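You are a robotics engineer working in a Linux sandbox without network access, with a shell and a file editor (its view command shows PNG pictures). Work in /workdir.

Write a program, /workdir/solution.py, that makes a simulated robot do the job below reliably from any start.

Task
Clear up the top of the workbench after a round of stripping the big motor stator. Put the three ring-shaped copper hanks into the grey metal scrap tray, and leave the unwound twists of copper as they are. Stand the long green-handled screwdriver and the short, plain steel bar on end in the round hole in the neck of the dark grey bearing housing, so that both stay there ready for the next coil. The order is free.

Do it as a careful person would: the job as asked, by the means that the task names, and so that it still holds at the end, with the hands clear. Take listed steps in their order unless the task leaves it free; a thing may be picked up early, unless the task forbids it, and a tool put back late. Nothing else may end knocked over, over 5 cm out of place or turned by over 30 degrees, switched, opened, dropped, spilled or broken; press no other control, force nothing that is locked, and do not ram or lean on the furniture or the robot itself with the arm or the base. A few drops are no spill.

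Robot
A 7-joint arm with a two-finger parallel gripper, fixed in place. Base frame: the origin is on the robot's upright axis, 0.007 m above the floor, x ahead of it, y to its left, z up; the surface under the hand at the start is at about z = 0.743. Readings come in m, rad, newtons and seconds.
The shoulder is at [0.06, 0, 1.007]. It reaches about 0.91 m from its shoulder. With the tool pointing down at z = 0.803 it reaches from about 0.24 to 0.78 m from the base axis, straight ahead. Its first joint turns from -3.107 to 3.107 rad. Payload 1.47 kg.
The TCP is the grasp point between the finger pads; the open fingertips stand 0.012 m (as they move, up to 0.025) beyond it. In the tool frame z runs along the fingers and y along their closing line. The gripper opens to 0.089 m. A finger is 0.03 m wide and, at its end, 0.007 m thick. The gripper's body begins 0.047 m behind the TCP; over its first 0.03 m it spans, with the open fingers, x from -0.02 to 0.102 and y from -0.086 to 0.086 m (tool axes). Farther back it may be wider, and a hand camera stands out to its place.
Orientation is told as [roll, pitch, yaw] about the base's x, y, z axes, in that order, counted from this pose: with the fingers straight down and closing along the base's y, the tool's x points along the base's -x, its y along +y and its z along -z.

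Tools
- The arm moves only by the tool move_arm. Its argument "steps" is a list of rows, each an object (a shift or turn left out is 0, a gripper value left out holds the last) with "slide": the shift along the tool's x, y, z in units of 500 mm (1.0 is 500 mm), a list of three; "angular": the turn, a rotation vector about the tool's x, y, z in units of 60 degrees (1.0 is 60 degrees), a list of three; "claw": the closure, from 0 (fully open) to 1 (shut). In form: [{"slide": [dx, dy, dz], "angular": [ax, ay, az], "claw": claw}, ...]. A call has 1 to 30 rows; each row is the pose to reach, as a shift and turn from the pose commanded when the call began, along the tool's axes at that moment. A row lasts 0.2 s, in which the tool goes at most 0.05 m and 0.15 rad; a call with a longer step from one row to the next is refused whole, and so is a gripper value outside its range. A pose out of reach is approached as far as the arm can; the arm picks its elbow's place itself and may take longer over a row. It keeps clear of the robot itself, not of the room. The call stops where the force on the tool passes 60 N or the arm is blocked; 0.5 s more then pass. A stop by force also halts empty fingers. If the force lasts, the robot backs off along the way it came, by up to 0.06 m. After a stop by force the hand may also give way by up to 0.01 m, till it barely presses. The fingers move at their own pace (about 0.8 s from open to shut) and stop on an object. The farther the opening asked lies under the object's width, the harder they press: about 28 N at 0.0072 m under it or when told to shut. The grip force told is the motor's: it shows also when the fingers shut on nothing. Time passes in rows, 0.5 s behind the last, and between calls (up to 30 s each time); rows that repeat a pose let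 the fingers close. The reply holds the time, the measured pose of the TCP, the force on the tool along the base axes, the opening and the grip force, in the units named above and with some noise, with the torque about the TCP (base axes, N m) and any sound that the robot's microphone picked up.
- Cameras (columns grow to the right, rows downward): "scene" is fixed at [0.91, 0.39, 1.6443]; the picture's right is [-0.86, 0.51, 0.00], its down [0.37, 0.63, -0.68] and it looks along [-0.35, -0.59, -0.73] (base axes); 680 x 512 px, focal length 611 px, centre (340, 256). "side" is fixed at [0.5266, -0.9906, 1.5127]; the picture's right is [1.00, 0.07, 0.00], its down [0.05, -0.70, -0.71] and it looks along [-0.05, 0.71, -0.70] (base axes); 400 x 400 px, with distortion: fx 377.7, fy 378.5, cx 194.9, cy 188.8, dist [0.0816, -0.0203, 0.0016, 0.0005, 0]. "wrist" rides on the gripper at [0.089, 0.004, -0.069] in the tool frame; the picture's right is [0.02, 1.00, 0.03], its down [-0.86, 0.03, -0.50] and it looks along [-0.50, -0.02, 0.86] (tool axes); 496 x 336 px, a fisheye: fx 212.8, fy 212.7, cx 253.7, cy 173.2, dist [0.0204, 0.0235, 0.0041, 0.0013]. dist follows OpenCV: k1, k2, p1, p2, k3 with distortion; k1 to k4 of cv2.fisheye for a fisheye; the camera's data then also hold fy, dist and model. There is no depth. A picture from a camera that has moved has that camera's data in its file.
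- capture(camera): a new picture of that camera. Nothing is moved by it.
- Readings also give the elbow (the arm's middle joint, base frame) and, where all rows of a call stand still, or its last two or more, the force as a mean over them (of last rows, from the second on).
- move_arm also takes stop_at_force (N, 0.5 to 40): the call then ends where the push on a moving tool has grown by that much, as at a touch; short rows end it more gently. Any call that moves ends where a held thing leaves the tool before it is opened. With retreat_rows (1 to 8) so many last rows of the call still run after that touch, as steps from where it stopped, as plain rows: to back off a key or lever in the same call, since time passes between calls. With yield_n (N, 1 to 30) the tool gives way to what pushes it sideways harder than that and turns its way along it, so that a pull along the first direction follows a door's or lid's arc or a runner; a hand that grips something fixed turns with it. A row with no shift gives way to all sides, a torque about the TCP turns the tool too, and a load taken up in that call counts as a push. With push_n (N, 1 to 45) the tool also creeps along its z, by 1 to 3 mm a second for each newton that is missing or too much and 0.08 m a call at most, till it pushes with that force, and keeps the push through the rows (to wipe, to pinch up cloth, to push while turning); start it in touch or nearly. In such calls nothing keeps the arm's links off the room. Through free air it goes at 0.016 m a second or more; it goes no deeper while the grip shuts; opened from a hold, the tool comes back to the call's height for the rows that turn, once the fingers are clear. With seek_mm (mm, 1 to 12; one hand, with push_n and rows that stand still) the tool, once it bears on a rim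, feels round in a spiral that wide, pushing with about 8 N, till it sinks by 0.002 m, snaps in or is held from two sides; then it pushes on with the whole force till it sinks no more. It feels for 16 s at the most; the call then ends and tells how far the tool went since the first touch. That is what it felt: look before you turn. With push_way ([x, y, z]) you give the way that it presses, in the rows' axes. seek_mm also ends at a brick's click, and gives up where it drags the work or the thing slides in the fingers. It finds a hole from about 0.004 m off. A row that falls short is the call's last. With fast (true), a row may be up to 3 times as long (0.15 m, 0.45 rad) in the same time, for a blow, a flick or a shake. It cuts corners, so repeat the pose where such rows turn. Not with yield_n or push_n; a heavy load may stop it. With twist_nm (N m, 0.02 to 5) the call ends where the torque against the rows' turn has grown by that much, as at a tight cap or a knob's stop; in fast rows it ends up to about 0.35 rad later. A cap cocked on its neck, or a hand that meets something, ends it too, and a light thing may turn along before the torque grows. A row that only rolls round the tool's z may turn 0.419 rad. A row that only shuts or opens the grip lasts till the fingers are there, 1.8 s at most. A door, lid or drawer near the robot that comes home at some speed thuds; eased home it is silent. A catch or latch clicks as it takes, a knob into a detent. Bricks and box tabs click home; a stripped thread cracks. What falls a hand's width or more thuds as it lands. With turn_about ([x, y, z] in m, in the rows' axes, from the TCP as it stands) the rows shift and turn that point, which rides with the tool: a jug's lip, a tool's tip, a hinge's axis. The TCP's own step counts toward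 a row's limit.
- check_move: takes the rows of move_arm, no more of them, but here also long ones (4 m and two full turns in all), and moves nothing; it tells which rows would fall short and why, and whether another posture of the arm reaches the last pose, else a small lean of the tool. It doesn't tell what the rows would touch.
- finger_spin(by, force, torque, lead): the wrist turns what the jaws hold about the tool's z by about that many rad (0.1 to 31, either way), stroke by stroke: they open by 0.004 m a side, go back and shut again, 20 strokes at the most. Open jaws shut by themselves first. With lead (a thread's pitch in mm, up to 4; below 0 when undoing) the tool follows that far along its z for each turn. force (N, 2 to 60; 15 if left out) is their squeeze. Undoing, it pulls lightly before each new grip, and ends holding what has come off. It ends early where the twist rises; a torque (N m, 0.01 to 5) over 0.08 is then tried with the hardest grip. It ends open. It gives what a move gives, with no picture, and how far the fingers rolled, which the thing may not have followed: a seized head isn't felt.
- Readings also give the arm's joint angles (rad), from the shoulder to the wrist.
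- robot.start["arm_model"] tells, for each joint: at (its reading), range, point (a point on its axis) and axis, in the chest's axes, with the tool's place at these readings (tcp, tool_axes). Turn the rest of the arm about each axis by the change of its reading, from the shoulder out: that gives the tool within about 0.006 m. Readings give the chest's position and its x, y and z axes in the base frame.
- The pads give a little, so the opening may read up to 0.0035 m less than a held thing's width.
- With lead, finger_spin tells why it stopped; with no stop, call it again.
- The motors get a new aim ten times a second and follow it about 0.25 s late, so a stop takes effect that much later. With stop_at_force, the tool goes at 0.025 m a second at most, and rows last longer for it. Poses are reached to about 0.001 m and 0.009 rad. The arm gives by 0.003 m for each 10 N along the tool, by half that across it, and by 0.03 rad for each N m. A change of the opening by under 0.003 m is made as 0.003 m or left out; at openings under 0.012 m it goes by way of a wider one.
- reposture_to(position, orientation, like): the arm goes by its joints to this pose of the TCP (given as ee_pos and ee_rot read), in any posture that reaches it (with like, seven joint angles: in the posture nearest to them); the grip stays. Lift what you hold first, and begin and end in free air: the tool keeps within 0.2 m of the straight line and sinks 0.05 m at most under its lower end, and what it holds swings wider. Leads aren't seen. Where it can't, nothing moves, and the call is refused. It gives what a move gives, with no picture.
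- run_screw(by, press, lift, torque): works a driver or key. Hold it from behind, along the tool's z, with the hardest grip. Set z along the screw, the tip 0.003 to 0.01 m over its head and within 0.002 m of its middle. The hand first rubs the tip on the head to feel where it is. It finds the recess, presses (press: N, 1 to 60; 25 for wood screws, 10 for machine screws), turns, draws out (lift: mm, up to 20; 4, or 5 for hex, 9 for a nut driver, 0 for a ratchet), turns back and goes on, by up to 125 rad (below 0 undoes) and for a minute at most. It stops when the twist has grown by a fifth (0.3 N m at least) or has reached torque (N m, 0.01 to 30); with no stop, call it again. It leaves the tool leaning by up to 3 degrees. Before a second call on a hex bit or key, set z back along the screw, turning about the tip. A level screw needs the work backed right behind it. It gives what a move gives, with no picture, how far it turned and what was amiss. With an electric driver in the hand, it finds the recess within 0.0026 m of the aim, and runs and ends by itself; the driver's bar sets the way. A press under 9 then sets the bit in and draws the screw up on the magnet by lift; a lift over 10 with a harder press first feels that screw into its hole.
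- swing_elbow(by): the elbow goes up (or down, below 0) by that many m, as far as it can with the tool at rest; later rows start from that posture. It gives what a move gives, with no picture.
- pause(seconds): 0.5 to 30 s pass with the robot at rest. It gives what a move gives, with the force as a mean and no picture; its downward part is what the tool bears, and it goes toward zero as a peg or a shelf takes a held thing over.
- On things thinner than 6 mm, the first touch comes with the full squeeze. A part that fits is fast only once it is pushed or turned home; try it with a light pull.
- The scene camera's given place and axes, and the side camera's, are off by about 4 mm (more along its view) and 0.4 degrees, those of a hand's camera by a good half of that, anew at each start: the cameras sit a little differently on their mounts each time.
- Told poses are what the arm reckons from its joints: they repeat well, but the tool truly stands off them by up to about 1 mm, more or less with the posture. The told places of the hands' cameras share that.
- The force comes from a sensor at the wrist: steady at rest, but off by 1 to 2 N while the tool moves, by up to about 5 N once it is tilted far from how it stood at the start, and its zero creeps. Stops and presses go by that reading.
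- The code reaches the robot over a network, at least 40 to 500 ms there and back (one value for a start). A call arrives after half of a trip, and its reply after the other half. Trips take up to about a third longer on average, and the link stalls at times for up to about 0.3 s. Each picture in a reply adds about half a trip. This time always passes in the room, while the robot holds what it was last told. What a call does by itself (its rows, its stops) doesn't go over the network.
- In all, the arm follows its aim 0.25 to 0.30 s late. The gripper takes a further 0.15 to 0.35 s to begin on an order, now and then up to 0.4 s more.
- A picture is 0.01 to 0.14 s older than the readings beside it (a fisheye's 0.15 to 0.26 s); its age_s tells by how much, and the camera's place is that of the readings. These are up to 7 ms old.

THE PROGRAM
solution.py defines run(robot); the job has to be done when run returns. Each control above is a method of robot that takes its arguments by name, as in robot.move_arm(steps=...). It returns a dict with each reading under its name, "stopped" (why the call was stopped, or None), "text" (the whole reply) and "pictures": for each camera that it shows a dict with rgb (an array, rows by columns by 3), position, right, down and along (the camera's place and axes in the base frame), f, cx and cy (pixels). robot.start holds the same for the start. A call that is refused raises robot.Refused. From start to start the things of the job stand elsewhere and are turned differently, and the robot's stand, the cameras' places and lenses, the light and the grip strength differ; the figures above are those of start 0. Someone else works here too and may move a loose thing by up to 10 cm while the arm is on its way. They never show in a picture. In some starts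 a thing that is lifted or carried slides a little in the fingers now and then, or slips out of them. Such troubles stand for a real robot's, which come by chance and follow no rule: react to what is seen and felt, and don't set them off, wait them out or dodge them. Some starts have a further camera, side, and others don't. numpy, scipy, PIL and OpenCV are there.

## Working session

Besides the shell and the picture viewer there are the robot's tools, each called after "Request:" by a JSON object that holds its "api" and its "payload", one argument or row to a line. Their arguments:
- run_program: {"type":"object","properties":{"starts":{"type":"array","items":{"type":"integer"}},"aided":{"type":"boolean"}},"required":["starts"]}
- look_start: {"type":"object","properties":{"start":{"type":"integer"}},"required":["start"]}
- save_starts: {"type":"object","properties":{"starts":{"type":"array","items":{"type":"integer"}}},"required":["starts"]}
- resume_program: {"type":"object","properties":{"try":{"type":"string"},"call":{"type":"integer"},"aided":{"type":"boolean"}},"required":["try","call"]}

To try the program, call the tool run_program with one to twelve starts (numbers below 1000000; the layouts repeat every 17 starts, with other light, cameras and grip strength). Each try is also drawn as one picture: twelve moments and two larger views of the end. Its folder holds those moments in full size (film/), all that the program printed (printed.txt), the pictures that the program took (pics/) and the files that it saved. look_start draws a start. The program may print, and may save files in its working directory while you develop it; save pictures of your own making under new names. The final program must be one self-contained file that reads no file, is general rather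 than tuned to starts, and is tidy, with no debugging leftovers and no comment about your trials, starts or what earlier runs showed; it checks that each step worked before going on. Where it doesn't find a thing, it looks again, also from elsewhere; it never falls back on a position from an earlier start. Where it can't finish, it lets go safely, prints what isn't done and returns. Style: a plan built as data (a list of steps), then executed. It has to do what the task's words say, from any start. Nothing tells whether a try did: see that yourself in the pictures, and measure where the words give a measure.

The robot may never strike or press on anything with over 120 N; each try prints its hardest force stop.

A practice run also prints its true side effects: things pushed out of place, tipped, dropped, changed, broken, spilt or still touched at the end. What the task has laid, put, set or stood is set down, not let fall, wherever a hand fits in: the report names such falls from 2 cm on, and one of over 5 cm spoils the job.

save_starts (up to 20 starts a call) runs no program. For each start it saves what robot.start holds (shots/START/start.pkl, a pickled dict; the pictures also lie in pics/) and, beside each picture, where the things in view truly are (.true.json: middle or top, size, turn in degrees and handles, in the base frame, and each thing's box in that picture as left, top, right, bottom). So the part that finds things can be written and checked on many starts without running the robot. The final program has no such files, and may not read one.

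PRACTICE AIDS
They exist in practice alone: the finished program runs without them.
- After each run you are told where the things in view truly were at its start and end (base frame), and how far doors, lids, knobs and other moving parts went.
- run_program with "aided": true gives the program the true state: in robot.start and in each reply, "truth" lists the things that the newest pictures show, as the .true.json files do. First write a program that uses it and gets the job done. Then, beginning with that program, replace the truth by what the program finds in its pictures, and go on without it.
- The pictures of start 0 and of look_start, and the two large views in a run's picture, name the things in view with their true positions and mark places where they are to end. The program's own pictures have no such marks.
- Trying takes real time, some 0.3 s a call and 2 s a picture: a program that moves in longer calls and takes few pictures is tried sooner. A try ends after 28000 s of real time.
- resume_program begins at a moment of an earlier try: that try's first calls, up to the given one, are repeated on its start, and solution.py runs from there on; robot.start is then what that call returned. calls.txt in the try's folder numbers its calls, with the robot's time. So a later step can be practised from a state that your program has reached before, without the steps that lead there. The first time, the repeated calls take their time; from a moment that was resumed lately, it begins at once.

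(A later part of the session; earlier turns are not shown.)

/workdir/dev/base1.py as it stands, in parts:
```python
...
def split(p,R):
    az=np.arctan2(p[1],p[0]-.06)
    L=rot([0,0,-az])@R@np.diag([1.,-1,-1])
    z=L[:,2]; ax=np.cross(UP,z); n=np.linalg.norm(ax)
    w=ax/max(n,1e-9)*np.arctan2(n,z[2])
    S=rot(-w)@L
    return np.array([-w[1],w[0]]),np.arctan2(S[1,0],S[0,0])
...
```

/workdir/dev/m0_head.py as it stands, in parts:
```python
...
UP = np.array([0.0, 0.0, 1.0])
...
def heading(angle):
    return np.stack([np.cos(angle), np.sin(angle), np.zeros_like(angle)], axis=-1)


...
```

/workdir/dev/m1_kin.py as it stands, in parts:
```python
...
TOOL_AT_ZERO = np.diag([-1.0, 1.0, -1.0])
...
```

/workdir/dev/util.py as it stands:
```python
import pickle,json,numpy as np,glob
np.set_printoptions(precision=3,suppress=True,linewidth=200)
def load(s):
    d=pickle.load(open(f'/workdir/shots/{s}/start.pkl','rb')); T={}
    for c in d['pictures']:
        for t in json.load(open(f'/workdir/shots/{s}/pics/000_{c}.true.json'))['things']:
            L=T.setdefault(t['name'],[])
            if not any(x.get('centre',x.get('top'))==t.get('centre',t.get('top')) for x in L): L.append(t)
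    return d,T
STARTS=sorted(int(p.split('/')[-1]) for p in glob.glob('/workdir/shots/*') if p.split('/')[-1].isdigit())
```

Request:
{"api": "run_program", "payload": {
  "starts": [0,1,2,4,6,7,8,9,10,11,12,13],
  "aided": true
}}

```text
start 0: the program ran to its end; ended at 26 s after 21 calls; force stops 0; side effects: none; picture: runs/019_start0/film.png
truly, at the start (base frame, m): tied copper hank middle [0.621, -0.184, 0.755], turned -58.0 degrees; copper scrap tray top [0.831, -0.032, 0.746], turned -132.0 degrees; tied copper hank middle [0.514, -0.286, 0.755], turned -143.0 degrees; tied copper hank middle [0.572, -0.39, 0.755], turned -118.0 degrees; flat screwdriver middle [0.51, -0.519, 0.755], turned 22.0 degrees; steel bar middle [0.662, -0.357, 0.748], turned -54.0 degrees; bearing housing middle [0.417, -0.431, 0.779], turned -132.0 degrees; press lever middle [0.242, -0.605, 0.922], turned to -0.0 degrees (shut 0.0, open 100.0); bolt and nut middle [0.309, -0.609, 0.751], turned -158.0 degrees; rubber sealing ring middle [0.389, -0.623, 0.745], turned -132.0 degrees; bolt and nut middle [0.331, -0.64, 0.751], turned -153.0 degrees; 21 mm shim ring middle [0.491, -0.615, 0.745], turned -161.0 degrees
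truly, at the end (base frame, m): tied copper hank middle [0.621, -0.184, 0.755], turned -58.0 degrees; copper scrap tray top [0.831, -0.032, 0.746], turned -132.0 degrees; tied copper hank middle [0.514, -0.286, 0.755], turned -143.0 degrees; tied copper hank middle [0.572, -0.39, 0.755], turned -118.0 degrees; flat screwdriver middle [0.51, -0.519, 0.755], turned 22.0 degrees; bearing housing bore top [0.417, -0.431, 0.758], turned -132.0 degrees; steel bar middle [0.662, -0.357, 0.748], turned -54.0 degrees; bearing housing middle [0.417, -0.431, 0.779], turned -132.0 degrees; rubber sealing ring middle [0.389, -0.623, 0.745], turned -132.0 degrees; bolt and nut middle [0.309, -0.609, 0.751], turned -158.0 degrees; 21 mm shim ring middle [0.491, -0.615, 0.745], turned -161.0 degrees; press lever middle [0.242, -0.605, 0.922], turned to -0.0 degrees (shut 0.0, open 100.0); bolt and nut middle [0.331, -0.64, 0.751], turned -153.0 degrees; bolt and nut middle [0.349, -0.673, 0.751], turned -149.0 degrees; hex nut middle [0.403, -0.706, 0.747], turned -107.0 degrees; hex bolt middle [0.449, -0.711, 0.748], turned 13.0 degrees
truly, parts that move: press lever turns from 0 (shut) to 100 (open) degrees: -0 at the start, -0 to -0 on the way, -0 at the end; press ram slides from 0 (shut) to 38 (open) mm: -0 at the start, -0 to -0 on the way, -0 at the end
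dq 0.49 dt 2.2 qerr 0.004 perr 0.0012  | dq 0.50 dt 2.3 qerr 0.020 perr 0.0019  | dq 3.81 dt 6.0 qerr 0.073 perr 0.0005  | dq 0.57 dt 1.6 qerr 0.061 perr 0.0010  | dq 1.89 dt 3.1 qerr 0.152 perr 0.0004  | dq 0.51 dt 1.6 qerr 0.035 perr 0.0014  | dq 0.39 dt 2.2 qerr 0.007 perr 0.0021  | dq 0.40 dt 1.4 qerr 0.019 perr 0.0030  | dq 0.31 dt 2.2 qerr 0.026 perr 0.0013  | dq 0.24 dt 1.3 qerr 0.056 perr 0.0013  |

start 1: the program ran to its end; ended at 31 s after 21 calls; force stops 0; side effects: none; picture: runs/019_start1/film.png
truly, at the start (base frame, m): tied copper hank middle [0.584, 0.31, 0.753], turned 12.0 degrees; copper scrap tray top [0.64, 0.548, 0.746], turned -90.0 degrees; tied copper hank middle [0.547, 0.183, 0.753], turned -97.0 degrees; tied copper hank middle [0.689, 0.083, 0.753], turned -87.0 degrees; flat screwdriver middle [0.723, -0.029, 0.755], turned 63.0 degrees; steel bar middle [0.729, 0.193, 0.749], turned -12.0 degrees; bearing housing middle [0.595, -0.029, 0.779], turned -88.0 degrees
truly, at the end (base frame, m): tied copper hank middle [0.584, 0.31, 0.753], turned 12.0 degrees; copper scrap tray top [0.64, 0.548, 0.746], turned -90.0 degrees; tied copper hank middle [0.547, 0.183, 0.753], turned -97.0 degrees; tied copper hank middle [0.689, 0.083, 0.753], turned -87.0 degrees; flat screwdriver middle [0.723, -0.029, 0.755], turned 63.0 degrees; bearing housing bore top [0.595, -0.029, 0.759], turned -88.0 degrees; steel bar middle [0.729, 0.193, 0.749], turned -12.0 degrees; bearing housing middle [0.595, -0.029, 0.779], turned -88.0 degrees; bolt and nut middle [0.633, -0.229, 0.762], turned 34.0 degrees; rubber sealing ring middle [0.701, -0.187, 0.745], turned -90.0 degrees; 21 mm shim ring middle [0.763, -0.125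, 0.745], turned -59.0 degrees; press lever middle [0.58, -0.271, 0.922], turned to -0.0 degrees (shut 0.0, open 100.0); bolt and nut middle [0.67, -0.238, 0.751], turned -112.0 degrees; bolt and nut middle [0.705, -0.251, 0.752], turned -107.0 degrees; hex nut middle [0.778, -0.216, 0.747], turned -86.0 degrees; marker pen middle [0.702, -0.291, 0.751], turned -175.0 degrees
truly, parts that move: press lever turns from 0 (shut) to 100 (open) degrees: -0 at the start, -0 to -0 on the way, -0 at the end; press ram slides from 0 (shut) to 38 (open) mm: -0 at the start, -0 to -0 on the way, -0 at the end
dq 1.37 dt 2.4 qerr 0.002 perr 0.0008  | dq 0.50 dt 2.6 qerr 0.005 perr 0.0006  | dq 3.80 dt 6.2 qerr 0.011 perr 0.0005  | dq 0.51 dt 2.6 qerr 0.045 perr 0.0008  | dq 1.89 dt 4.1 qerr 0.117 perr 0.0005  | dq 0.24 dt 2.4 qerr 0.070 perr 0.0007  | dq 0.42 dt 1.5 qerr 0.021 perr 0.0012  | dq 0.38 dt 2.5 qerr 0.005 perr 0.0010  | dq 0.31 dt 1.7 qerr 0.010 perr 0.0003  | dq 0.24 dt 2.3 qerr 0.030 perr 0.0007  |

start 2: the program ran to its end; ended at 27 s after 21 calls; force stops 0; side effects: none; picture: runs/019_start2/film.png
truly, at the start (base frame, m): tied copper hank middle [0.674, -0.293, 0.754], turned -68.0 degrees; copper scrap tray top [0.858, -0.129, 0.745], turned -137.0 degrees; tied copper hank middle [0.553, -0.388, 0.754], turned -153.0 degrees; tied copper hank middle [0.576, -0.509, 0.754], turned -130.0 degrees; flat screwdriver middle [0.517, -0.613, 0.755], turned 17.0 degrees; bearing housing bore top [0.424, -0.507, 0.759], turned -135.0 degrees; steel bar middle [0.684, -0.463, 0.748], turned -59.0 degrees; bearing housing middle [0.424, -0.507, 0.779], turned -135.0 degrees; press lever middle [0.243, -0.671, 0.922], turned to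 -0.0 degrees (shut 0.0, open 100.0); pulled copper coil middle [0.792, -0.42, 0.752]
truly, at the end (base frame, m): tied copper hank middle [0.674, -0.293, 0.754], turned -68.0 degrees; copper scrap tray top [0.858, -0.129, 0.745], turned -137.0 degrees; tied copper hank middle [0.553, -0.388, 0.754], turned -153.0 degrees; tied copper hank middle [0.576, -0.509, 0.754], turned -130.0 degrees; flat screwdriver middle [0.517, -0.613, 0.755], turned 17.0 degrees; bearing housing bore top [0.424, -0.507, 0.759], turned -135.0 degrees; steel bar middle [0.684, -0.463, 0.748], turned -59.0 degrees; bearing housing middle [0.424, -0.507, 0.779], turned -135.0 degrees; bolt and nut middle [0.31, -0.681, 0.762], turned 59.0 degrees; rubber sealing ring middle [0.388, -0.702, 0.745], turned -137.0 degrees; press lever middle [0.243, -0.671, 0.922], turned to -0.0 degrees (shut 0.0, open 100.0); bolt and nut middle [0.329, -0.714, 0.751], turned -159.0 degrees; bolt and nut middle [0.343, -0.748, 0.751], turned -154.0 degrees; 21 mm shim ring middle [0.487, -0.751, 0.745], turned -173.0 degrees; hex nut middle [0.415, -0.786, 0.747], turned -173.0 degrees; marker pen middle [0.312, -0.774, 0.75], turned 139.0 degrees
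truly, parts that move: press lever turns from 0 (shut) to 100 (open) degrees: -0 at the start, -0 to -0 on the way, -0 at the end; press ram slides from 0 (shut) to 38 (open) mm: -0 at the start, -0 to -0 on the way, -0 at the end
dq 0.60 dt 2.4 qerr 0.013 perr 0.0010  | dq 0.49 dt 2.4 qerr 0.008 perr 0.0016  | dq 3.81 dt 6.2 qerr 0.014 perr 0.0004  | dq 0.51 dt 1.6 qerr 0.046 perr 0.0009  | dq 1.89 dt 3.2 qerr 0.021 perr 0.0005  | dq 0.30 dt 1.4 qerr 0.009 perr 0.0014  | dq 0.32 dt 1.5 qerr 0.012 perr 0.0012  | dq 0.38 dt 1.6 qerr 0.008 perr 0.0018  | dq 0.26 dt 2.2 qerr 0.009 perr 0.0016  | dq 0.31 dt 2.3 qerr 0.023 perr 0.0005  |

start 4: the program ran to its end; ended at 29 s after 21 calls; force stops 0; side effects: none; picture: runs/019_start4/film.png
truly, at the start (base frame, m): tied copper hank middle [0.275, 0.626, 0.752], turned 33.0 degrees; copper scrap tray top [0.125, 0.826, 0.744], turned -50.0 degrees; tied copper hank middle [0.305, 0.488, 0.752], turned 115.0 degrees; tied copper hank middle [0.446, 0.515, 0.752], turned -47.0 degrees; flat screwdriver middle [0.561, 0.438, 0.753], turned 103.0 degrees; steel bar middle [0.423, 0.613, 0.747], turned 28.0 degrees
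truly, at the end (base frame, m): tied copper hank middle [0.275, 0.626, 0.752], turned 33.0 degrees; copper scrap tray top [0.125, 0.826, 0.744], turned -50.0 degrees; tied copper hank middle [0.305, 0.488, 0.752], turned 115.0 degrees; tied copper hank middle [0.446, 0.515, 0.752], turned -47.0 degrees; flat screwdriver middle [0.561, 0.438, 0.753], turned 103.0 degrees; bearing housing bore top [0.462, 0.351, 0.757], turned -40.0 degrees; steel bar middle [0.423, 0.613, 0.747], turned 28.0 degrees; bearing housing middle [0.462, 0.351, 0.778], turned -40.0 degrees; 21 mm shim ring middle [0.631, 0.397, 0.743], turned -11.0 degrees; rubber sealing ring middle [0.646, 0.304, 0.744], turned -50.0 degrees; bolt and nut middle [0.622, 0.227, 0.75], turned -77.0 degrees; press lever middle [0.608, 0.161, 0.921], turned to -0.0 degrees (shut 0.0, open 100.0); bolt and nut middle [0.656, 0.245, 0.75], turned -72.0 degrees; hex nut middle [0.701, 0.322, 0.746], turned 176.0 degrees; bolt and nut middle [0.69, 0.257, 0.75], turned -67.0 degrees; marker pen middle [0.714, 0.225, 0.749], turned -134.0 degrees
truly, parts that move: press lever turns from 0 (shut) to 100 (open) degrees: -0 at the start, -0 to -0 on the way, -0 at the end
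dq 0.49 dt 1.5 qerr 0.009 perr 0.0016  | dq 0.51 dt 2.6 qerr 0.046 perr 0.0005  | dq 3.81 dt 6.4 qerr 0.026 perr 0.0005  | dq 0.47 dt 1.6 qerr 0.078 perr 0.0014  | dq 1.89 dt 3.4 qerr 0.113 perr 0.0009  | dq 0.23 dt 2.4 qerr 0.083 perr 0.0020  | dq 0.41 dt 1.6 qerr 0.036 perr 0.0020  | dq 0.34 dt 2.5 qerr 0.008 perr 0.0017  | dq 0.31 dt 2.5 qerr 0.021 perr 0.0007  | dq 0.24 dt 1.7 qerr 0.024 perr 0.0004  |

start 6: the program ran to its end; ended at 33 s after 21 calls; force stops 0; side effects: none; picture: runs/019_start6/film.png
truly, at the start (base frame, m): tied copper hank middle [0.198, 0.637, 0.769], turned -144.0 degrees; copper scrap tray top [0.036, 0.822, 0.76], turned -42.0 degrees; tied copper hank middle [0.288, 0.499, 0.769], turned -49.0 degrees; tied copper hank middle [0.403, 0.555, 0.769], turned -33.0 degrees; flat screwdriver middle [0.526, 0.489, 0.769], turned 115.0 degrees; steel bar middle [0.36, 0.651, 0.763], turned 36.0 degrees; press lever middle [0.605, 0.228, 0.937], turned to -0.0 degrees (shut 0.0, open 100.0); bearing housing middle [0.434, 0.397, 0.794], turned -53.0 degrees; press ram middle [0.665, 0.15, 0.859], slid to -0.0 (shut 0.0, open 0.038); bolt and nut middle [0.627, 0.264, 0.765], turned -79.0 degrees; bolt and nut middle [0.641, 0.318, 0.765], turned -64.0 degrees; rubber sealing ring middle [0.623, 0.375, 0.759], turned -42.0 degrees; bolt and nut middle [0.673, 0.335, 0.766], turned -59.0 degrees; marker pen middle [0.702, 0.306, 0.765], turned -127.0 degrees; hex nut middle [0.659, 0.458, 0.762], turned -31.0 degrees; 21 mm shim ring middle [0.656, 0.479, 0.759], turned 15.0 degrees
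truly, at the end (base frame, m): tied copper hank middle [0.198, 0.637, 0.769], turned -144.0 degrees; copper scrap tray top [0.036, 0.822, 0.76], turned -42.0 degrees; tied copper hank middle [0.288, 0.499, 0.769], turned -49.0 degrees; tied copper hank middle [0.403, 0.555, 0.769], turned -33.0 degrees; flat screwdriver middle [0.526, 0.489, 0.769], turned 115.0 degrees; bearing housing bore top [0.434, 0.397, 0.773], turned -53.0 degrees; steel bar middle [0.36, 0.651, 0.763], turned 36.0 degrees; bearing housing middle [0.434, 0.397, 0.794], turned -53.0 degrees; rubber sealing ring middle [0.623, 0.375, 0.759], turned -42.0 degrees; press lever middle [0.605, 0.228, 0.937], turned to -0.0 degrees (shut 0.0, open 100.0); bolt and nut middle [0.641, 0.318, 0.765], turned -64.0 degrees; bolt and nut middle [0.627, 0.264, 0.765], turned -79.0 degrees; hex nut middle [0.659, 0.458, 0.762], turned -31.0 degrees; 21 mm shim ring middle [0.656, 0.479, 0.759], turned 15.0 degrees; bolt and nut middle [0.673, 0.335, 0.766], turned -59.0 degrees; marker pen middle [0.702, 0.306, 0.765], turned -127.0 degrees
truly, parts that move: press lever turns from 0 (shut) to 100 (open) degrees: -0 at the start, -0 to -0 on the way, -0 at the end; press ram slides from 0 (shut) to 38 (open) mm: -0 at the start, -0 to -0 on the way, -0 at the end
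dq 0.60 dt 2.7 qerr 0.017 perr 0.0007  | dq 0.48 dt 2.4 qerr 0.021 perr 0.0022  | dq 3.79 dt 7.0 qerr 0.088 perr 0.0005  | dq 0.59 dt 2.5 qerr 0.059 perr 0.0010  | dq 1.90 dt 4.0 qerr 0.144 perr 0.0007  | dq 0.21 dt 2.0 qerr 0.059 perr 0.0010  | dq 0.39 dt 2.4 qerr 0.010 perr 0.0007  | dq 0.39 dt 3.1 qerr 0.010 perr 0.0017  | dq 0.31 dt 2.2 qerr 0.019 perr 0.0009  | dq 0.24 dt 2.1 qerr 0.032 perr 0.0011  |

start 7: the program ran to its end; ended at 29 s after 21 calls; force stops 0; side effects: none; picture: runs/019_start7/film.png
truly, at the start (base frame, m): tied copper hank middle [0.24, 0.411, 0.763], turned 174.0 degrees; copper scrap tray top [0.276, 0.658, 0.755], turned -84.0 degrees; tied copper hank middle [0.259, 0.269, 0.763], turned -82.0 degrees; tied copper hank middle [0.391, 0.228, 0.763], turned -93.0 degrees; flat screwdriver middle [0.421, 0.093, 0.765], turned 70.0 degrees; bearing housing bore top [0.285, 0.094, 0.768], turned -103.0 degrees; steel bar middle [0.404, 0.315, 0.758], turned -6.0 degrees; press lever middle [0.305, -0.163, 0.932], turned to -0.0 degrees (shut 0.0, open 100.0); bearing housing middle [0.285, 0.094, 0.789], turned -103.0 degrees; rubber sealing ring middle [0.423, -0.051, 0.756], turned -114.0 degrees; bolt and nut middle [0.427, -0.128, 0.779], turned 86.0 degrees; 21 mm shim ring middle [0.506, -0.002, 0.754], turned -123.0 degrees; bolt and nut middle [0.293, -0.105, 0.772], turned 71.0 degrees; bolt and nut middle [0.391, -0.12, 0.761], turned -106.0 degrees; hex bolt middle [0.523, -0.08, 0.758], turned 61.0 degrees; hex nut middle [0.502, -0.104, 0.757], turned -80.0 degrees
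truly, at the end (base frame, m): tied copper hank middle [0.24, 0.411, 0.763], turned 174.0 degrees; copper scrap tray top [0.276, 0.658, 0.755], turned -84.0 degrees; tied copper hank middle [0.259, 0.269, 0.763], turned -82.0 degrees; tied copper hank middle [0.391, 0.228, 0.763], turned -93.0 degrees; flat screwdriver middle [0.421, 0.093, 0.765], turned 70.0 degrees; bearing housing bore top [0.285, 0.094, 0.768], turned -103.0 degrees; steel bar middle [0.404, 0.315, 0.758], turned -6.0 degrees; bearing housing middle [0.285, 0.094, 0.789], turned -103.0 degrees; bolt and nut middle [0.293, -0.105, 0.772], turned 71.0 degrees; rubber sealing ring middle [0.423, -0.051, 0.756], turned -114.0 degrees; press lever middle [0.305, -0.163, 0.932], turned to -0.0 degrees (shut 0.0, open 100.0); bolt and nut middle [0.391, -0.12, 0.761], turned -106.0 degrees; 21 mm shim ring middle [0.506, -0.002, 0.754], turned -123.0 degrees; bolt and nut middle [0.427, -0.128, 0.779], turned 86.0 degrees; hex nut middle [0.502, -0.104, 0.757], turned -80.0 degrees; marker pen middle [0.429, -0.17, 0.761], turned -168.0 degrees
truly, parts that move: press lever turns from 0 (shut) to 100 (open) degrees: -0 at the start, -0 to -0 on the way, -0 at the end; press ram slides from 0 (shut) to 38 (open) mm: -0 at the start, -0 to -0 on the way, -0 at the end
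dq 1.71 dt 2.9 qerr 0.021 perr 0.0004  | dq 0.48 dt 1.8 qerr 0.006 perr 0.0014  | dq 3.80 dt 5.5 qerr 0.022 perr 0.0003  | dq 0.52 dt 1.8 qerr 0.035 perr 0.0020  | dq 1.90 dt 3.4 qerr 0.012 perr 0.0005  | dq 0.52 dt 2.0 qerr 0.028 perr 0.0006  | dq 0.43 dt 2.5 qerr 0.161 perr 0.0011  | dq 0.47 dt 2.6 qerr 0.005 perr 0.0011  | dq 0.49 dt 1.8 qerr 0.009 perr 0.0002  | dq 0.39 dt 2.6 qerr 0.023 perr 0.0006  |

start 8: the program ran to its end; ended at 25 s after 21 calls; force stops 0; side effects: none; picture: runs/019_start8/film.png
truly, at the start (base frame, m): tied copper hank middle [0.57, 0.306, 0.757], turned -178.0 degrees; copper scrap tray top [0.617, 0.548, 0.748], turned -89.0 degrees; tied copper hank middle [0.533, 0.172, 0.757], turned -91.0 degrees; tied copper hank middle [0.673, 0.105, 0.757], turned -98.0 degrees; flat screwdriver middle [0.716, -0.027, 0.757], turned 65.0 degrees; bearing housing bore top [0.574, -0.025, 0.761], turned -99.0 degrees; steel bar middle [0.717, 0.196, 0.751], turned -11.0 degrees; press lever middle [0.58, -0.273, 0.925], turned to -0.0 degrees (shut 0.0, open 100.0); bearing housing middle [0.574, -0.025, 0.782], turned -99.0 degrees; bolt and nut middle [0.631, -0.23, 0.754], turned -115.0 degrees; rubber sealing ring middle [0.699, -0.185, 0.748], turned -89.0 degrees; bolt and nut middle [0.669, -0.237, 0.753], turned -110.0 degrees; press ram middle [0.564, -0.37, 0.847], slid to -0.0 (shut 0.0, open 0.038); bolt and nut middle [0.704, -0.249, 0.754], turned -106.0 degrees; hex nut middle [0.78, -0.147, 0.75], turned -45.0 degrees; marker pen middle [0.703, -0.289, 0.753], turned -173.0 degrees
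truly, at the end (base frame, m): tied copper hank middle [0.57, 0.306, 0.757], turned -178.0 degrees; copper scrap tray top [0.617, 0.548, 0.748], turned -89.0 degrees; tied copper hank middle [0.533, 0.172, 0.757], turned -91.0 degrees; tied copper hank middle [0.673, 0.105, 0.757], turned -98.0 degrees; flat screwdriver middle [0.716, -0.027, 0.757], turned 65.0 degrees; bearing housing bore top [0.574, -0.025, 0.761], turned -99.0 degrees; steel bar middle [0.717, 0.196, 0.751], turned -11.0 degrees; bearing housing middle [0.574, -0.025, 0.782], turned -99.0 degrees; rubber sealing ring middle [0.699, -0.185, 0.748], turned -89.0 degrees; bolt and nut middle [0.631, -0.23, 0.754], turned -115.0 degrees; press lever middle [0.58, -0.273, 0.925], turned to -0.0 degrees (shut 0.0, open 100.0); bolt and nut middle [0.669, -0.237, 0.753], turned -110.0 degrees; hex nut middle [0.78, -0.147, 0.75], turned -45.0 degrees; bolt and nut middle [0.704, -0.249, 0.754], turned -106.0 degrees; 21 mm shim ring middle [0.809, -0.153, 0.747], turned -102.0 degrees; marker pen middle [0.703, -0.289, 0.753], turned -173.0 degrees
truly, parts that move: press lever turns from 0 (shut) to 100 (open) degrees: -0 at the start, -0 to -0 on the way, -0 at the end; press ram slides from 0 (shut) to 38 (open) mm: -0 at the start, -0 to -0 on the way, -0 at the end
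dq 2.32 dt 3.3 qerr 0.018 perr 0.0002  | dq 0.48 dt 1.5 qerr 0.003 perr 0.0006  | dq 3.80 dt 5.1 qerr 0.016 perr 0.0001  | dq 0.52 dt 1.6 qerr 0.036 perr 0.0011  | dq 1.89 dt 3.1 qerr 0.174 perr 0.0004  | dq 0.54 dt 1.5 qerr 0.021 perr 0.0005  | dq 0.37 dt 1.3 qerr 0.026 perr 0.0010  | dq 0.38 dt 1.5 qerr 0.006 perr 0.0005  | dq 0.31 dt 2.0 qerr 0.015 perr 0.0016  | dq 0.23 dt 1.9 qerr 0.033 perr 0.0007  |

start 9: the program ran to its end; ended at 26 s after 21 calls; force stops 0; side effects: none; picture: runs/019_start9/film.png
truly, at the start (base frame, m): tied copper hank middle [0.553, 0.242, 0.768], turned -175.0 degrees; copper scrap tray top [0.561, 0.492, 0.759], turned -93.0 degrees; tied copper hank middle [0.518, 0.086, 0.768], turned -106.0 degrees; tied copper hank middle [0.628, 0.041, 0.768], turned -90.0 degrees; flat screwdriver middle [0.655, -0.098, 0.768], turned 66.0 degrees; bearing housing bore top [0.526, -0.083, 0.772], turned -80.0 degrees; steel bar middle [0.671, 0.132, 0.762], turned -15.0 degrees
truly, at the end (base frame, m): tied copper hank middle [0.553, 0.242, 0.768], turned -175.0 degrees; copper scrap tray top [0.561, 0.492, 0.759], turned -93.0 degrees; tied copper hank middle [0.518, 0.086, 0.768], turned -106.0 degrees; tied copper hank middle [0.628, 0.041, 0.768], turned -90.0 degrees; flat screwdriver middle [0.655, -0.098, 0.768], turned 66.0 degrees; bearing housing bore top [0.526, -0.083, 0.772], turned -80.0 degrees; steel bar middle [0.671, 0.132, 0.762], turned -15.0 degrees; bearing housing middle [0.526, -0.083, 0.793], turned -80.0 degrees; bolt and nut middle [0.557, -0.286, 0.775], turned 83.0 degrees; rubber sealing ring middle [0.627, -0.246, 0.759], turned -93.0 degrees; press lever middle [0.503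, -0.326, 0.936], turned to -0.0 degrees (shut 0.0, open 100.0); bolt and nut middle [0.595, -0.296, 0.776], turned 34.0 degrees; 21 mm shim ring middle [0.688, -0.215, 0.758], turned -112.0 degrees; bolt and nut middle [0.628, -0.31, 0.765], turned -109.0 degrees; hex nut middle [0.707, -0.279, 0.761], turned -55.0 degrees; marker pen middle [0.624, -0.351, 0.764], turned -177.0 degrees
truly, parts that move: press lever turns from 0 (shut) to 100 (open) degrees: -0 at the start, -0 to -0 on the way, -0 at the end
dq 0.55 dt 2.2 qerr 0.008 perr 0.0011  | dq 0.49 dt 1.6 qerr 0.016 perr 0.0014  | dq 3.80 dt 6.0 qerr 0.009 perr 0.0006  | dq 0.49 dt 1.5 qerr 0.017 perr 0.0009  | dq 1.90 dt 3.2 qerr 0.014 perr 0.0007  | dq 0.40 dt 2.1 qerr 0.019 perr 0.0010  | dq 0.41 dt 1.4 qerr 0.014 perr 0.0004  | dq 0.46 dt 1.4 qerr 0.019 perr 0.0026  | dq 0.37 dt 2.2 qerr 0.185 perr 0.0021  | dq 0.24 dt 2.0 qerr 0.011 perr 0.0005  |

start 10: the program ran to its end; ended at 25 s after 21 calls; force stops 0; side effects: none; picture: runs/019_start10/film.png
truly, at the start (base frame, m): tied copper hank middle [0.712, 0.296, 0.756], turned 14.0 degrees; copper scrap tray top [0.689, 0.541, 0.748], turned -91.0 degrees; tied copper hank middle [0.68, 0.159, 0.756], turned -78.0 degrees; tied copper hank middle [0.783, 0.083, 0.756], turned -77.0 degrees; flat screwdriver middle [0.813, -0.048, 0.757], turned 67.0 degrees; steel bar middle [0.824, 0.184, 0.751], turned -13.0 degrees; bearing housing middle [0.674, -0.04, 0.781], turned -92.0 degrees
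truly, at the end (base frame, m): 
truly, parts that move: press lever turns from 0 (shut) to 100 (open) degrees: -0 at the start, -0 to -0 on the way, -0 at the end; press ram slides from 0 (shut) to 38 (open) mm: -0 at the start, -0 to -0 on the way, -0 at the end
dq 1.62 dt 2.6 qerr 0.013 perr 0.0003  | dq 0.49 dt 1.6 qerr 0.012 perr 0.0010  | dq 3.80 dt 5.2 qerr 0.003 perr 0.0002  | dq 0.50 dt 1.5 qerr 0.039 perr 0.0006  | dq 1.89 dt 3.1 qerr 0.016 perr 0.0007  | dq 0.30 dt 2.0 qerr 0.024 perr 0.0013  | dq 0.34 dt 1.3 qerr 0.005 perr 0.0013  | dq 0.36 dt 2.2 qerr 0.009 perr 0.0023  | dq 0.28 dt 1.2 qerr 0.015 perr 0.0010  | dq 0.29 dt 2.1 qerr 0.021 perr 0.0008  |

start 11: the program ran to its end; ended at 22 s after 21 calls; force stops 0; side effects: none; picture: runs/019_start11/film.png
truly, at the start (base frame, m): tied copper hank middle [0.704, 0.267, 0.754], turned -18.0 degrees; copper scrap tray top [0.704, 0.5, 0.745], turned -93.0 degrees; tied copper hank middle [0.665, 0.129, 0.754], turned -83.0 degrees; tied copper hank middle [0.779, 0.046, 0.754], turned -91.0 degrees; flat screwdriver middle [0.812, -0.082, 0.754], turned 61.0 degrees; steel bar middle [0.828, 0.14, 0.748], turned -15.0 degrees; press lever middle [0.659, -0.318, 0.922], turned to -0.0 degrees (shut 0.0, open 100.0); press ram middle [0.637, -0.414, 0.844], slid to -0.0 (shut 0.0, open 0.038); bearing housing middle [0.685, -0.077, 0.779], turned -78.0 degrees; bolt and nut middle [0.719, -0.268, 0.751], turned -117.0 degrees
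truly, at the end (base frame, m): tied copper hank middle [0.704, 0.267, 0.754], turned -18.0 degrees; copper scrap tray top [0.704, 0.5, 0.745], turned -93.0 degrees; tied copper hank middle [0.665, 0.129, 0.754], turned -83.0 degrees; tied copper hank middle [0.779, 0.046, 0.754], turned -91.0 degrees; flat screwdriver middle [0.812, -0.082, 0.754], turned 61.0 degrees; bearing housing bore top [0.685, -0.077, 0.758], turned -78.0 degrees; steel bar middle [0.828, 0.14, 0.748], turned -15.0 degrees; bearing housing middle [0.685, -0.077, 0.779], turned -78.0 degrees; bolt and nut middle [0.719, -0.268, 0.751], turned -117.0 degrees; rubber sealing ring middle [0.784, -0.239, 0.745], turned -93.0 degrees; press lever middle [0.659, -0.318, 0.922], turned to -0.0 degrees (shut 0.0, open 100.0); 21 mm shim ring middle [0.854, -0.206, 0.744], turned -87.0 degrees; bolt and nut middle [0.751, -0.289, 0.751], turned -114.0 degrees; bolt and nut middle [0.785, -0.303, 0.751], turned -110.0 degrees; hex nut middle [0.843, -0.272, 0.747], turned -99.0 degrees; marker pen middle [0.781, -0.343, 0.75], turned -177.0 degrees
truly, parts that move: press lever turns from 0 (shut) to 100 (open) degrees: -0 at the start, -0 to -0 on the way, -0 at the end; press ram slides from 0 (shut) to 38 (open) mm: -0 at the start, -0 to -0 on the way, -0 at the end
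dq 0.59 dt 2.3 qerr 0.013 perr 0.0006  | dq 0.49 dt 1.4 qerr 0.009 perr 0.0016  | dq 3.80 dt 5.2 qerr 0.007 perr 0.0007  | dq 0.51 dt 1.4 qerr 0.016 perr 0.0017  | dq 1.90 dt 3.0 qerr 0.028 perr 0.0007  | dq 0.34 dt 1.3 qerr 0.014 perr 0.0008  | dq 0.32 dt 1.3 qerr 0.009 perr 0.0016  | dq 0.36 dt 1.3 qerr 0.007 perr 0.0014  | dq 0.27 dt 2.0 qerr 0.010 perr 0.0009  | dq 0.30 dt 1.4 qerr 0.021 perr 0.0005  |

start 12: the program ran to its end; ended at 27 s after 21 calls; force stops 0; side effects: none; picture: runs/019_start12/film.png
truly, at the start (base frame, m): tied copper hank middle [0.612, -0.331, 0.768], turned -52.0 degrees; copper scrap tray top [0.808, -0.148, 0.758], turned -141.0 degrees; tied copper hank middle [0.471, -0.367, 0.768], turned -146.0 degrees; tied copper hank middle [0.512, -0.491, 0.768], turned -127.0 degrees; flat screwdriver middle [0.439, -0.602, 0.768], turned 17.0 degrees; steel bar middle [0.609, -0.468, 0.761], turned -63.0 degrees; press lever middle [0.153, -0.642, 0.935], turned to -0.0 degrees (shut 0.0, open 100.0); press ram middle [0.067, -0.689, 0.858], slid to -0.0 (shut 0.0, open 0.038); bearing housing middle [0.346, -0.502, 0.792], turned -137.0 degrees; bolt and nut middle [0.195, -0.662, 0.764], turned -147.0 degrees; bolt and nut middle [0.236, -0.692, 0.764], turned -163.0 degrees; bolt and nut middle [0.248, -0.726, 0.782], turned -129.0 degrees; rubber sealing ring middle [0.295, -0.684, 0.758], turned -141.0 degrees
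truly, at the end (base frame, m): tied copper hank middle [0.612, -0.331, 0.768], turned -52.0 degrees; copper scrap tray top [0.808, -0.148, 0.758], turned -141.0 degrees; tied copper hank middle [0.471, -0.367, 0.768], turned -146.0 degrees; tied copper hank middle [0.512, -0.491, 0.768], turned -127.0 degrees; flat screwdriver middle [0.439, -0.602, 0.768], turned 17.0 degrees; bearing housing bore top [0.346, -0.502, 0.771], turned -137.0 degrees; steel bar middle [0.609, -0.468, 0.761], turned -63.0 degrees; bearing housing middle [0.346, -0.502, 0.792], turned -137.0 degrees; rubber sealing ring middle [0.295, -0.684, 0.758], turned -141.0 degrees; press lever middle [0.153, -0.642, 0.935], turned to -0.0 degrees (shut 0.0, open 100.0); bolt and nut middle [0.195, -0.662, 0.764], turned -147.0 degrees; bolt and nut middle [0.236, -0.692, 0.764], turned -163.0 degrees; 21 mm shim ring middle [0.397, -0.733, 0.757], turned -139.0 degrees; bolt and nut middle [0.248, -0.726, 0.782], turned -129.0 degrees; hex nut middle [0.316, -0.757, 0.76], turned -149.0 degrees; hex bolt middle [0.341, -0.781, 0.761], turned 4.0 degrees
truly, parts that move: press lever turns from 0 (shut) to 100 (open) degrees: -0 at the start, -0 to -0 on the way, -0 at the end; press ram slides from 0 (shut) to 38 (open) mm: -0 at the start, -0 to -0 on the way, -0 at the end
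dq 0.49 dt 1.6 qerr 0.014 perr 0.0009  | dq 0.51 dt 2.5 qerr 0.033 perr 0.0005  | dq 3.80 dt 5.4 qerr 0.017 perr 0.0009  | dq 0.48 dt 1.6 qerr 0.075 perr 0.0003  | dq 1.89 dt 4.0 qerr 0.143 perr 0.0009  | dq 0.49 dt 1.8 qerr 0.010 perr 0.0006  | dq 0.36 dt 1.7 qerr 0.005 perr 0.0009  | dq 0.40 dt 1.5 qerr 0.030 perr 0.0008  | dq 0.29 dt 2.4 qerr 0.033 perr 0.0026  | dq 0.25 dt 2.2 qerr 0.065 perr 0.0012  |

start 13: the program ran to its end; ended at 25 s after 21 calls; force stops 0; side effects: none; picture: runs/019_start13/film.png
truly, at the start (base frame, m): tied copper hank middle [0.577, -0.277, 0.752], turned -62.0 degrees; copper scrap tray top [0.8, -0.132, 0.744], turned -140.0 degrees; tied copper hank middle [0.465, -0.346, 0.752], turned -147.0 degrees; tied copper hank middle [0.487, -0.464, 0.752], turned -137.0 degrees; flat screwdriver middle [0.414, -0.569, 0.753], turned 14.0 degrees; bearing housing bore top [0.341, -0.46, 0.757], turned -132.0 degrees; steel bar middle [0.588, -0.43, 0.747], turned -62.0 degrees; bearing housing middle [0.341, -0.46, 0.777], turned -132.0 degrees; pulled copper coil middle [0.697, -0.393, 0.75]; half drawn copper coil middle [0.642, -0.58, 0.777]
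truly, at the end (base frame, m): tied copper hank middle [0.577, -0.277, 0.752], turned -62.0 degrees; copper scrap tray top [0.8, -0.132, 0.744], turned -140.0 degrees; tied copper hank middle [0.465, -0.346, 0.752], turned -147.0 degrees; tied copper hank middle [0.487, -0.464, 0.752], turned -137.0 degrees; flat screwdriver middle [0.414, -0.569, 0.753], turned 14.0 degrees; bearing housing bore top [0.341, -0.46, 0.757], turned -132.0 degrees; steel bar middle [0.588, -0.43, 0.747], turned -62.0 degrees; bearing housing middle [0.341, -0.46, 0.777], turned -132.0 degrees; bolt and nut middle [0.203, -0.63, 0.758], turned 43.0 degrees; rubber sealing ring middle [0.28, -0.655, 0.743], turned -140.0 degrees; press lever middle [0.137, -0.617, 0.92], turned to -0.0 degrees (shut 0.0, open 100.0); 21 mm shim ring middle [0.373, -0.676, 0.743], turned -161.0 degrees; bolt and nut middle [0.221, -0.664, 0.75], turned -161.0 degrees; bolt and nut middle [0.235, -0.698, 0.77], turned -4.0 degrees; hex nut middle [0.326, -0.735, 0.746], turned -123.0 degrees; marker pen middle [0.201, -0.723, 0.749], turned 136.0 degrees
truly, parts that move: press lever turns from 0 (shut) to 100 (open) degrees: -0 at the start, -0 to -0 on the way, -0 at the end; press ram slides from 0 (shut) to 38 (open) mm: -0 at the start, -0 to -0 on the way, -0 at the end
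dq 0.60 dt 2.3 qerr 0.015 perr 0.0010  | dq 0.48 dt 2.4 qerr 0.012 perr 0.0008  | dq 3.80 dt 6.0 qerr 0.003 perr 0.0002  | dq 0.50 dt 1.6 qerr 0.039 perr 0.0005  | dq 1.90 dt 3.1 qerr 0.129 perr 0.0001  | dq 0.50 dt 1.6 qerr 0.288 perr 0.0011  | dq 0.66 dt 1.9 qerr 0.004 perr 0.0005  | dq 0.42 dt 1.6 qerr 0.019 perr 0.0017  | dq 0.33 dt 1.4 qerr 0.017 perr 0.0013  | dq 0.23 dt 1.4 qerr 0.054 perr 0.0008  |
```

```bash
cd /workdir && python3 - <<'E'
import pickle,cv2,numpy as np
L=pickle.load(open('runs/019_start10/log.pkl','rb'))
W=[e['pic']['rgb'][...,::-1] for e in L if e['cam']=='wrist']
print([len(e['truth']) for e in L], W[0].shape)
W.append(cv2.resize(L[0]['pic']['rgb'][...,::-1],W[0].shape[1::-1]))
cv2.imwrite('pics/v.png',np.vstack([np.hstack(W[i:i+3]) for i in range(0,12,3)]))
E
```

```text
[7, 7, 7, 10, 7, 8, 6, 0, 15, 11, 16, 0, 0] (336, 496, 3)
```

View /workdir/pics/v.png

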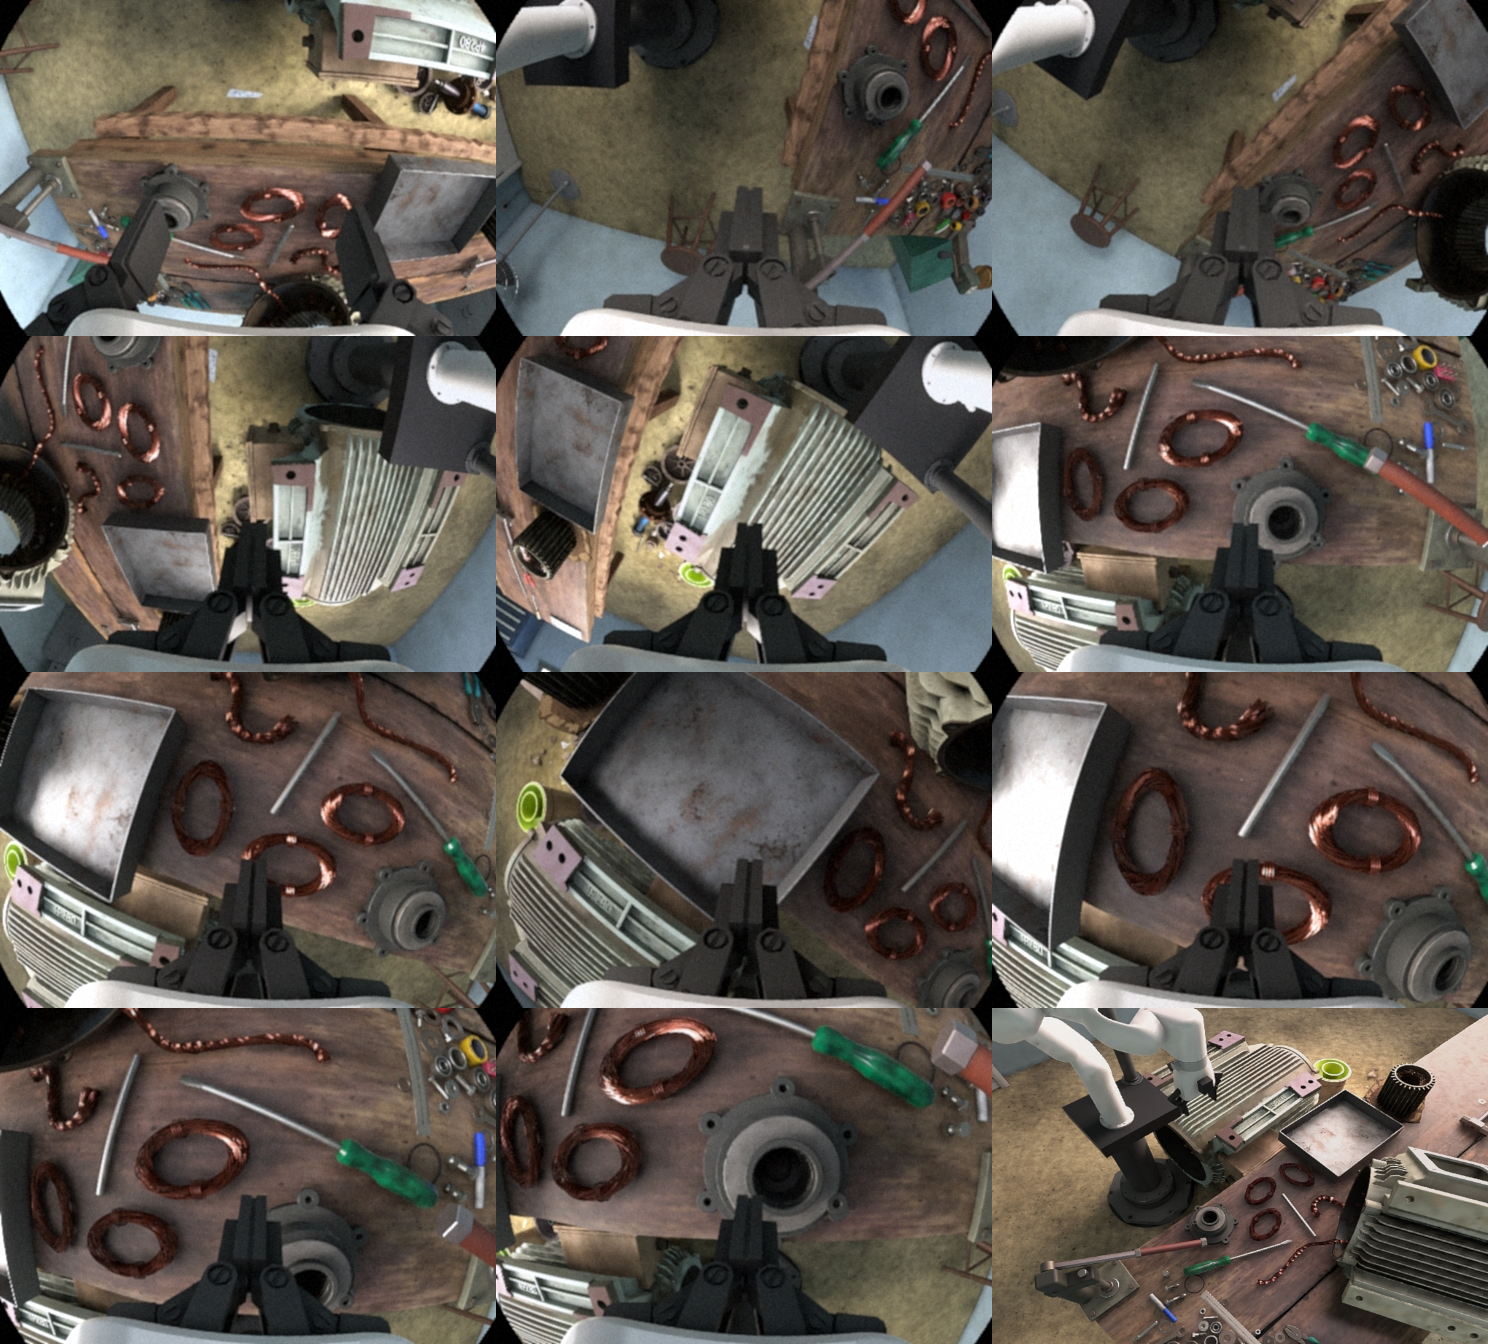

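```bash
cd /workdir/dev && cat > m2_body.py <<'E'

def fingertip(width):
    """How far the fingertips stand beyond the TCP at an opening."""
    return np.sqrt(0.055 ** 2 - (width / 2 - 0.009) ** 2) - 0.030


def hand_spheres(width):
    """Rows of (x, y, z, radius) in the tool frame that enclose the gripper and its camera."""
    half, tip = width / 2, fingertip(width)
    side = [(x, half + r - 0.002, tip - back, r) for x in (-0.01, 0, 0.01)
            for back, r in ((0.005, 0.006), (0.016, 0.008), (0.030, 0.010), (0.045, 0.012))]
    side += [(0, half + 0.018, -0.034, 0.017), (0, 0.036 + 0.78 * half, -0.044, 0.017), (0, 0.045, -0.062, 0.018)]
    side += [(0.004, 0.024, z, 0.033) for z in (-0.075, -0.105, -0.135)] + [(0.089, 0.012, -0.086, 0.024)]
    middle = [(-0.040, 0, -0.102, 0.027), (0.058, 0, -0.112, 0.018)]
    middle += [(0, 0, z, 0.047) for z in (-0.165, -0.205, -0.245, -0.28)]
    return np.vstack([side, np.array(side) * [1, -1, 1, 1], middle])


def placed(spheres, pos, rot):
    """Spheres of a moving frame in the base frame, for one pose or for many."""
    centres = spheres[:, :3] @ np.swapaxes(rot, -1, -2) + pos[..., None, :]
    return np.concatenate([centres, np.broadcast_to(spheres[:, 3:], centres.shape[:-1] + (1,))], axis=-1)

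E
cat > m4_cam.py <<'E'

# ---------------------------------------------------------------- pictures

class View:
    """One picture as log brightness, redness and yellowness, with its camera's geometry."""

    def __init__(self, picture, hidden_by=()):
        self.position = np.array(picture["position"])
        self.axes = np.array([picture["right"], picture["down"], picture["along"]])
        self.focal = np.array([picture["f"], picture.get("fy", picture["f"])])
        self.centre = np.array([picture["cx"], picture["cy"]]) - 0.5
        self.dist = picture.get("dist") or [0.0] * 5
        self.fisheye = picture.get("model") == "fisheye"
        rgb = np.asarray(picture["rgb"], np.float32)
        red, green, blue = np.moveaxis(np.log(cv2.GaussianBlur(rgb, (0, 0), 0.6) + 12), 2, 0)
        self.image = np.dstack([(red + green + blue) / 3, red - green, green - blue])
        hidden = np.zeros(red.shape, np.uint8)
        for *point, radius in hidden_by:
            distance = np.linalg.norm(point - self.position)
            if distance > 2 * radius:
                size = self.focal[0] * np.arcsin(radius / distance) * 1.15 + 2
                cv2.circle(hidden, [int(c) for c in self.project(np.array(point))], int(size), 1, -1)
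        self.image[hidden > 0] = np.nan

    def project(self, points):
        x, y, z = np.moveaxis((points - self.position) @ self.axes.T, -1, 0)
        off = np.hypot(x, y) + 1e-9
        angle = np.arctan2(off, z)
        if self.fisheye:
            scale, limit = angle * np.polyval([*self.dist[::-1], 1], angle ** 2) / off, 1.12
        else:
            depth = np.maximum(z, 1e-3)
            scale, limit = np.polyval([self.dist[1], self.dist[0], 1], (off / depth) ** 2) / depth, 0.8
        pixels = np.stack([x * scale, y * scale], axis=-1) * self.focal + self.centre
        return np.where((angle < limit)[..., None], pixels, -9999.0)

    def sample(self, points):
        """The three channels at a two-dimensional array of points, NaN where they aren't seen."""
        return cv2.remap(self.image, self.project(points).astype(np.float32), None, cv2.INTER_LINEAR,
                         borderValue=(np.nan,) * 3)


def grid(middle, half, step):
    """A level square of points; columns run along x and rows along y."""
    ticks = np.arange(-half, half + step / 2, step)
    x, y = np.meshgrid(ticks, ticks)
    return middle + np.dstack([x, y, np.zeros_like(x)])

E
cat > data.py <<'E'
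from util import *
import os
for f in sorted(glob.glob('/workdir/dev/m[0-6]_*.py')): exec(compile(open(f).read(),f,'exec'))
def mkview(cam,pic,o):
    R=Rotation.from_euler('xyz',o['ee_rot']).as_matrix()@TOOL_AT_ZERO
    v=View(pic,placed(hand_spheres(o['width']),np.array(o['ee_pos']),R)); v.rgb=pic['rgb']; v.cam=cam; return v
def frame(T):
    a=np.radians(T['steel bar'][0]['yaw']+103.6);u=heading(a);v=heading(a-np.pi/2);o=np.array(T['flat screwdriver'][0]['centre'])-u*.147-v*.103;o[2]=T['steel bar'][0]['foot_top_z'][0]
    return o,u,v
def survey(s):
    L=pickle.load(open(glob.glob(f'/workdir/runs/0[12][90]_start{s}/log.pkl')[0],'rb'));T={}
    for e in L:
        for t in e['truth']:
            Q=T.setdefault(t['name'],[])
            if not any(np.allclose(x.get('centre',x.get('top')),t.get('centre',t.get('top')),atol=.005) for x in Q): Q.append(t)
    return [mkview(e['cam'],e['pic'],e['o']) for e in L],T
def startviews(s):
    d,T=load(s); return [mkview(c,p,d) for c,p in d['pictures'].items()],T
SURV=sorted(int(p.split('start')[-1]) for p in glob.glob('/workdir/runs/0[12][90]_start*') if not '010_' in p)
def rgbat(v,P): return cv2.remap(np.ascontiguousarray(v.rgb[...,::-1]),v.project(P).astype(np.float32),None,cv2.INTER_LINEAR)
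def gray(x,lo,hi): return cv2.cvtColor((np.clip(np.nan_to_num((x-lo)/(hi-lo)),0,1)*255).astype(np.uint8),cv2.COLOR_GRAY2BGR)
def heat(x,lo,hi): return cv2.applyColorMap(gray(x,lo,hi),cv2.COLORMAP_TURBO)*np.isfinite(x)[...,None].astype(np.uint8)
def tile(I,n,name='/workdir/pics/v.png'):
    I=list(I)+[np.zeros_like(I[0])]*(-len(I)%n); cv2.imwrite(name,np.vstack([np.hstack(I[i:i+n]) for i in range(0,len(I),n)]))
def benchgrid(T,h=0.01,step=.003,U=(-.1,.95),V=(-.18,.32)):
    o,u,v=frame(T);a,b=np.meshgrid(np.arange(U[1],U[0],-step),np.arange(V[1],V[0],-step));return o+a[...,None]*u+b[...,None]*v+UP*h
E
python3 - <<'E'
from data import *
I=[]
for s in SURV:
    V,T=survey(s);P=benchgrid(T);v=V[-5];f=v.sample(P)
    m=np.nanmedian(f[40:130,130:280].reshape(-1,3),0);print(s,m)
    I+=[rgbat(v,P),heat(f[...,1]-m[1],-.5,.5)]
tile(I,4)
E
```

```text
Traceback (most recent call last):
  File "<stdin>", line 4, in <module>
  File "/workdir/dev/data.py", line 16, in survey
    return [mkview(e['cam'],e['pic'],e['o']) for e in L],T
            ~~~~~~^^^^^^^^^^^^^^^^^^^^^^^^^^
  File "/workdir/dev/data.py", line 6, in mkview
    v=View(pic,placed(hand_spheres(o['width']),np.array(o['ee_pos']),R)); v.rgb=pic['rgb']; v.cam=cam; return v
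  File "/workdir/dev/m4_cam.py", line 12, in __init__
    self.dist = picture.get("dist") or [0.0] * 5
                ^^^^^^^^^^^^^^^^^^^^^^^^^^^^^^^^
ValueError: The truth value of an array with more than one element is ambiguous. Use a.any() or a.all()
```

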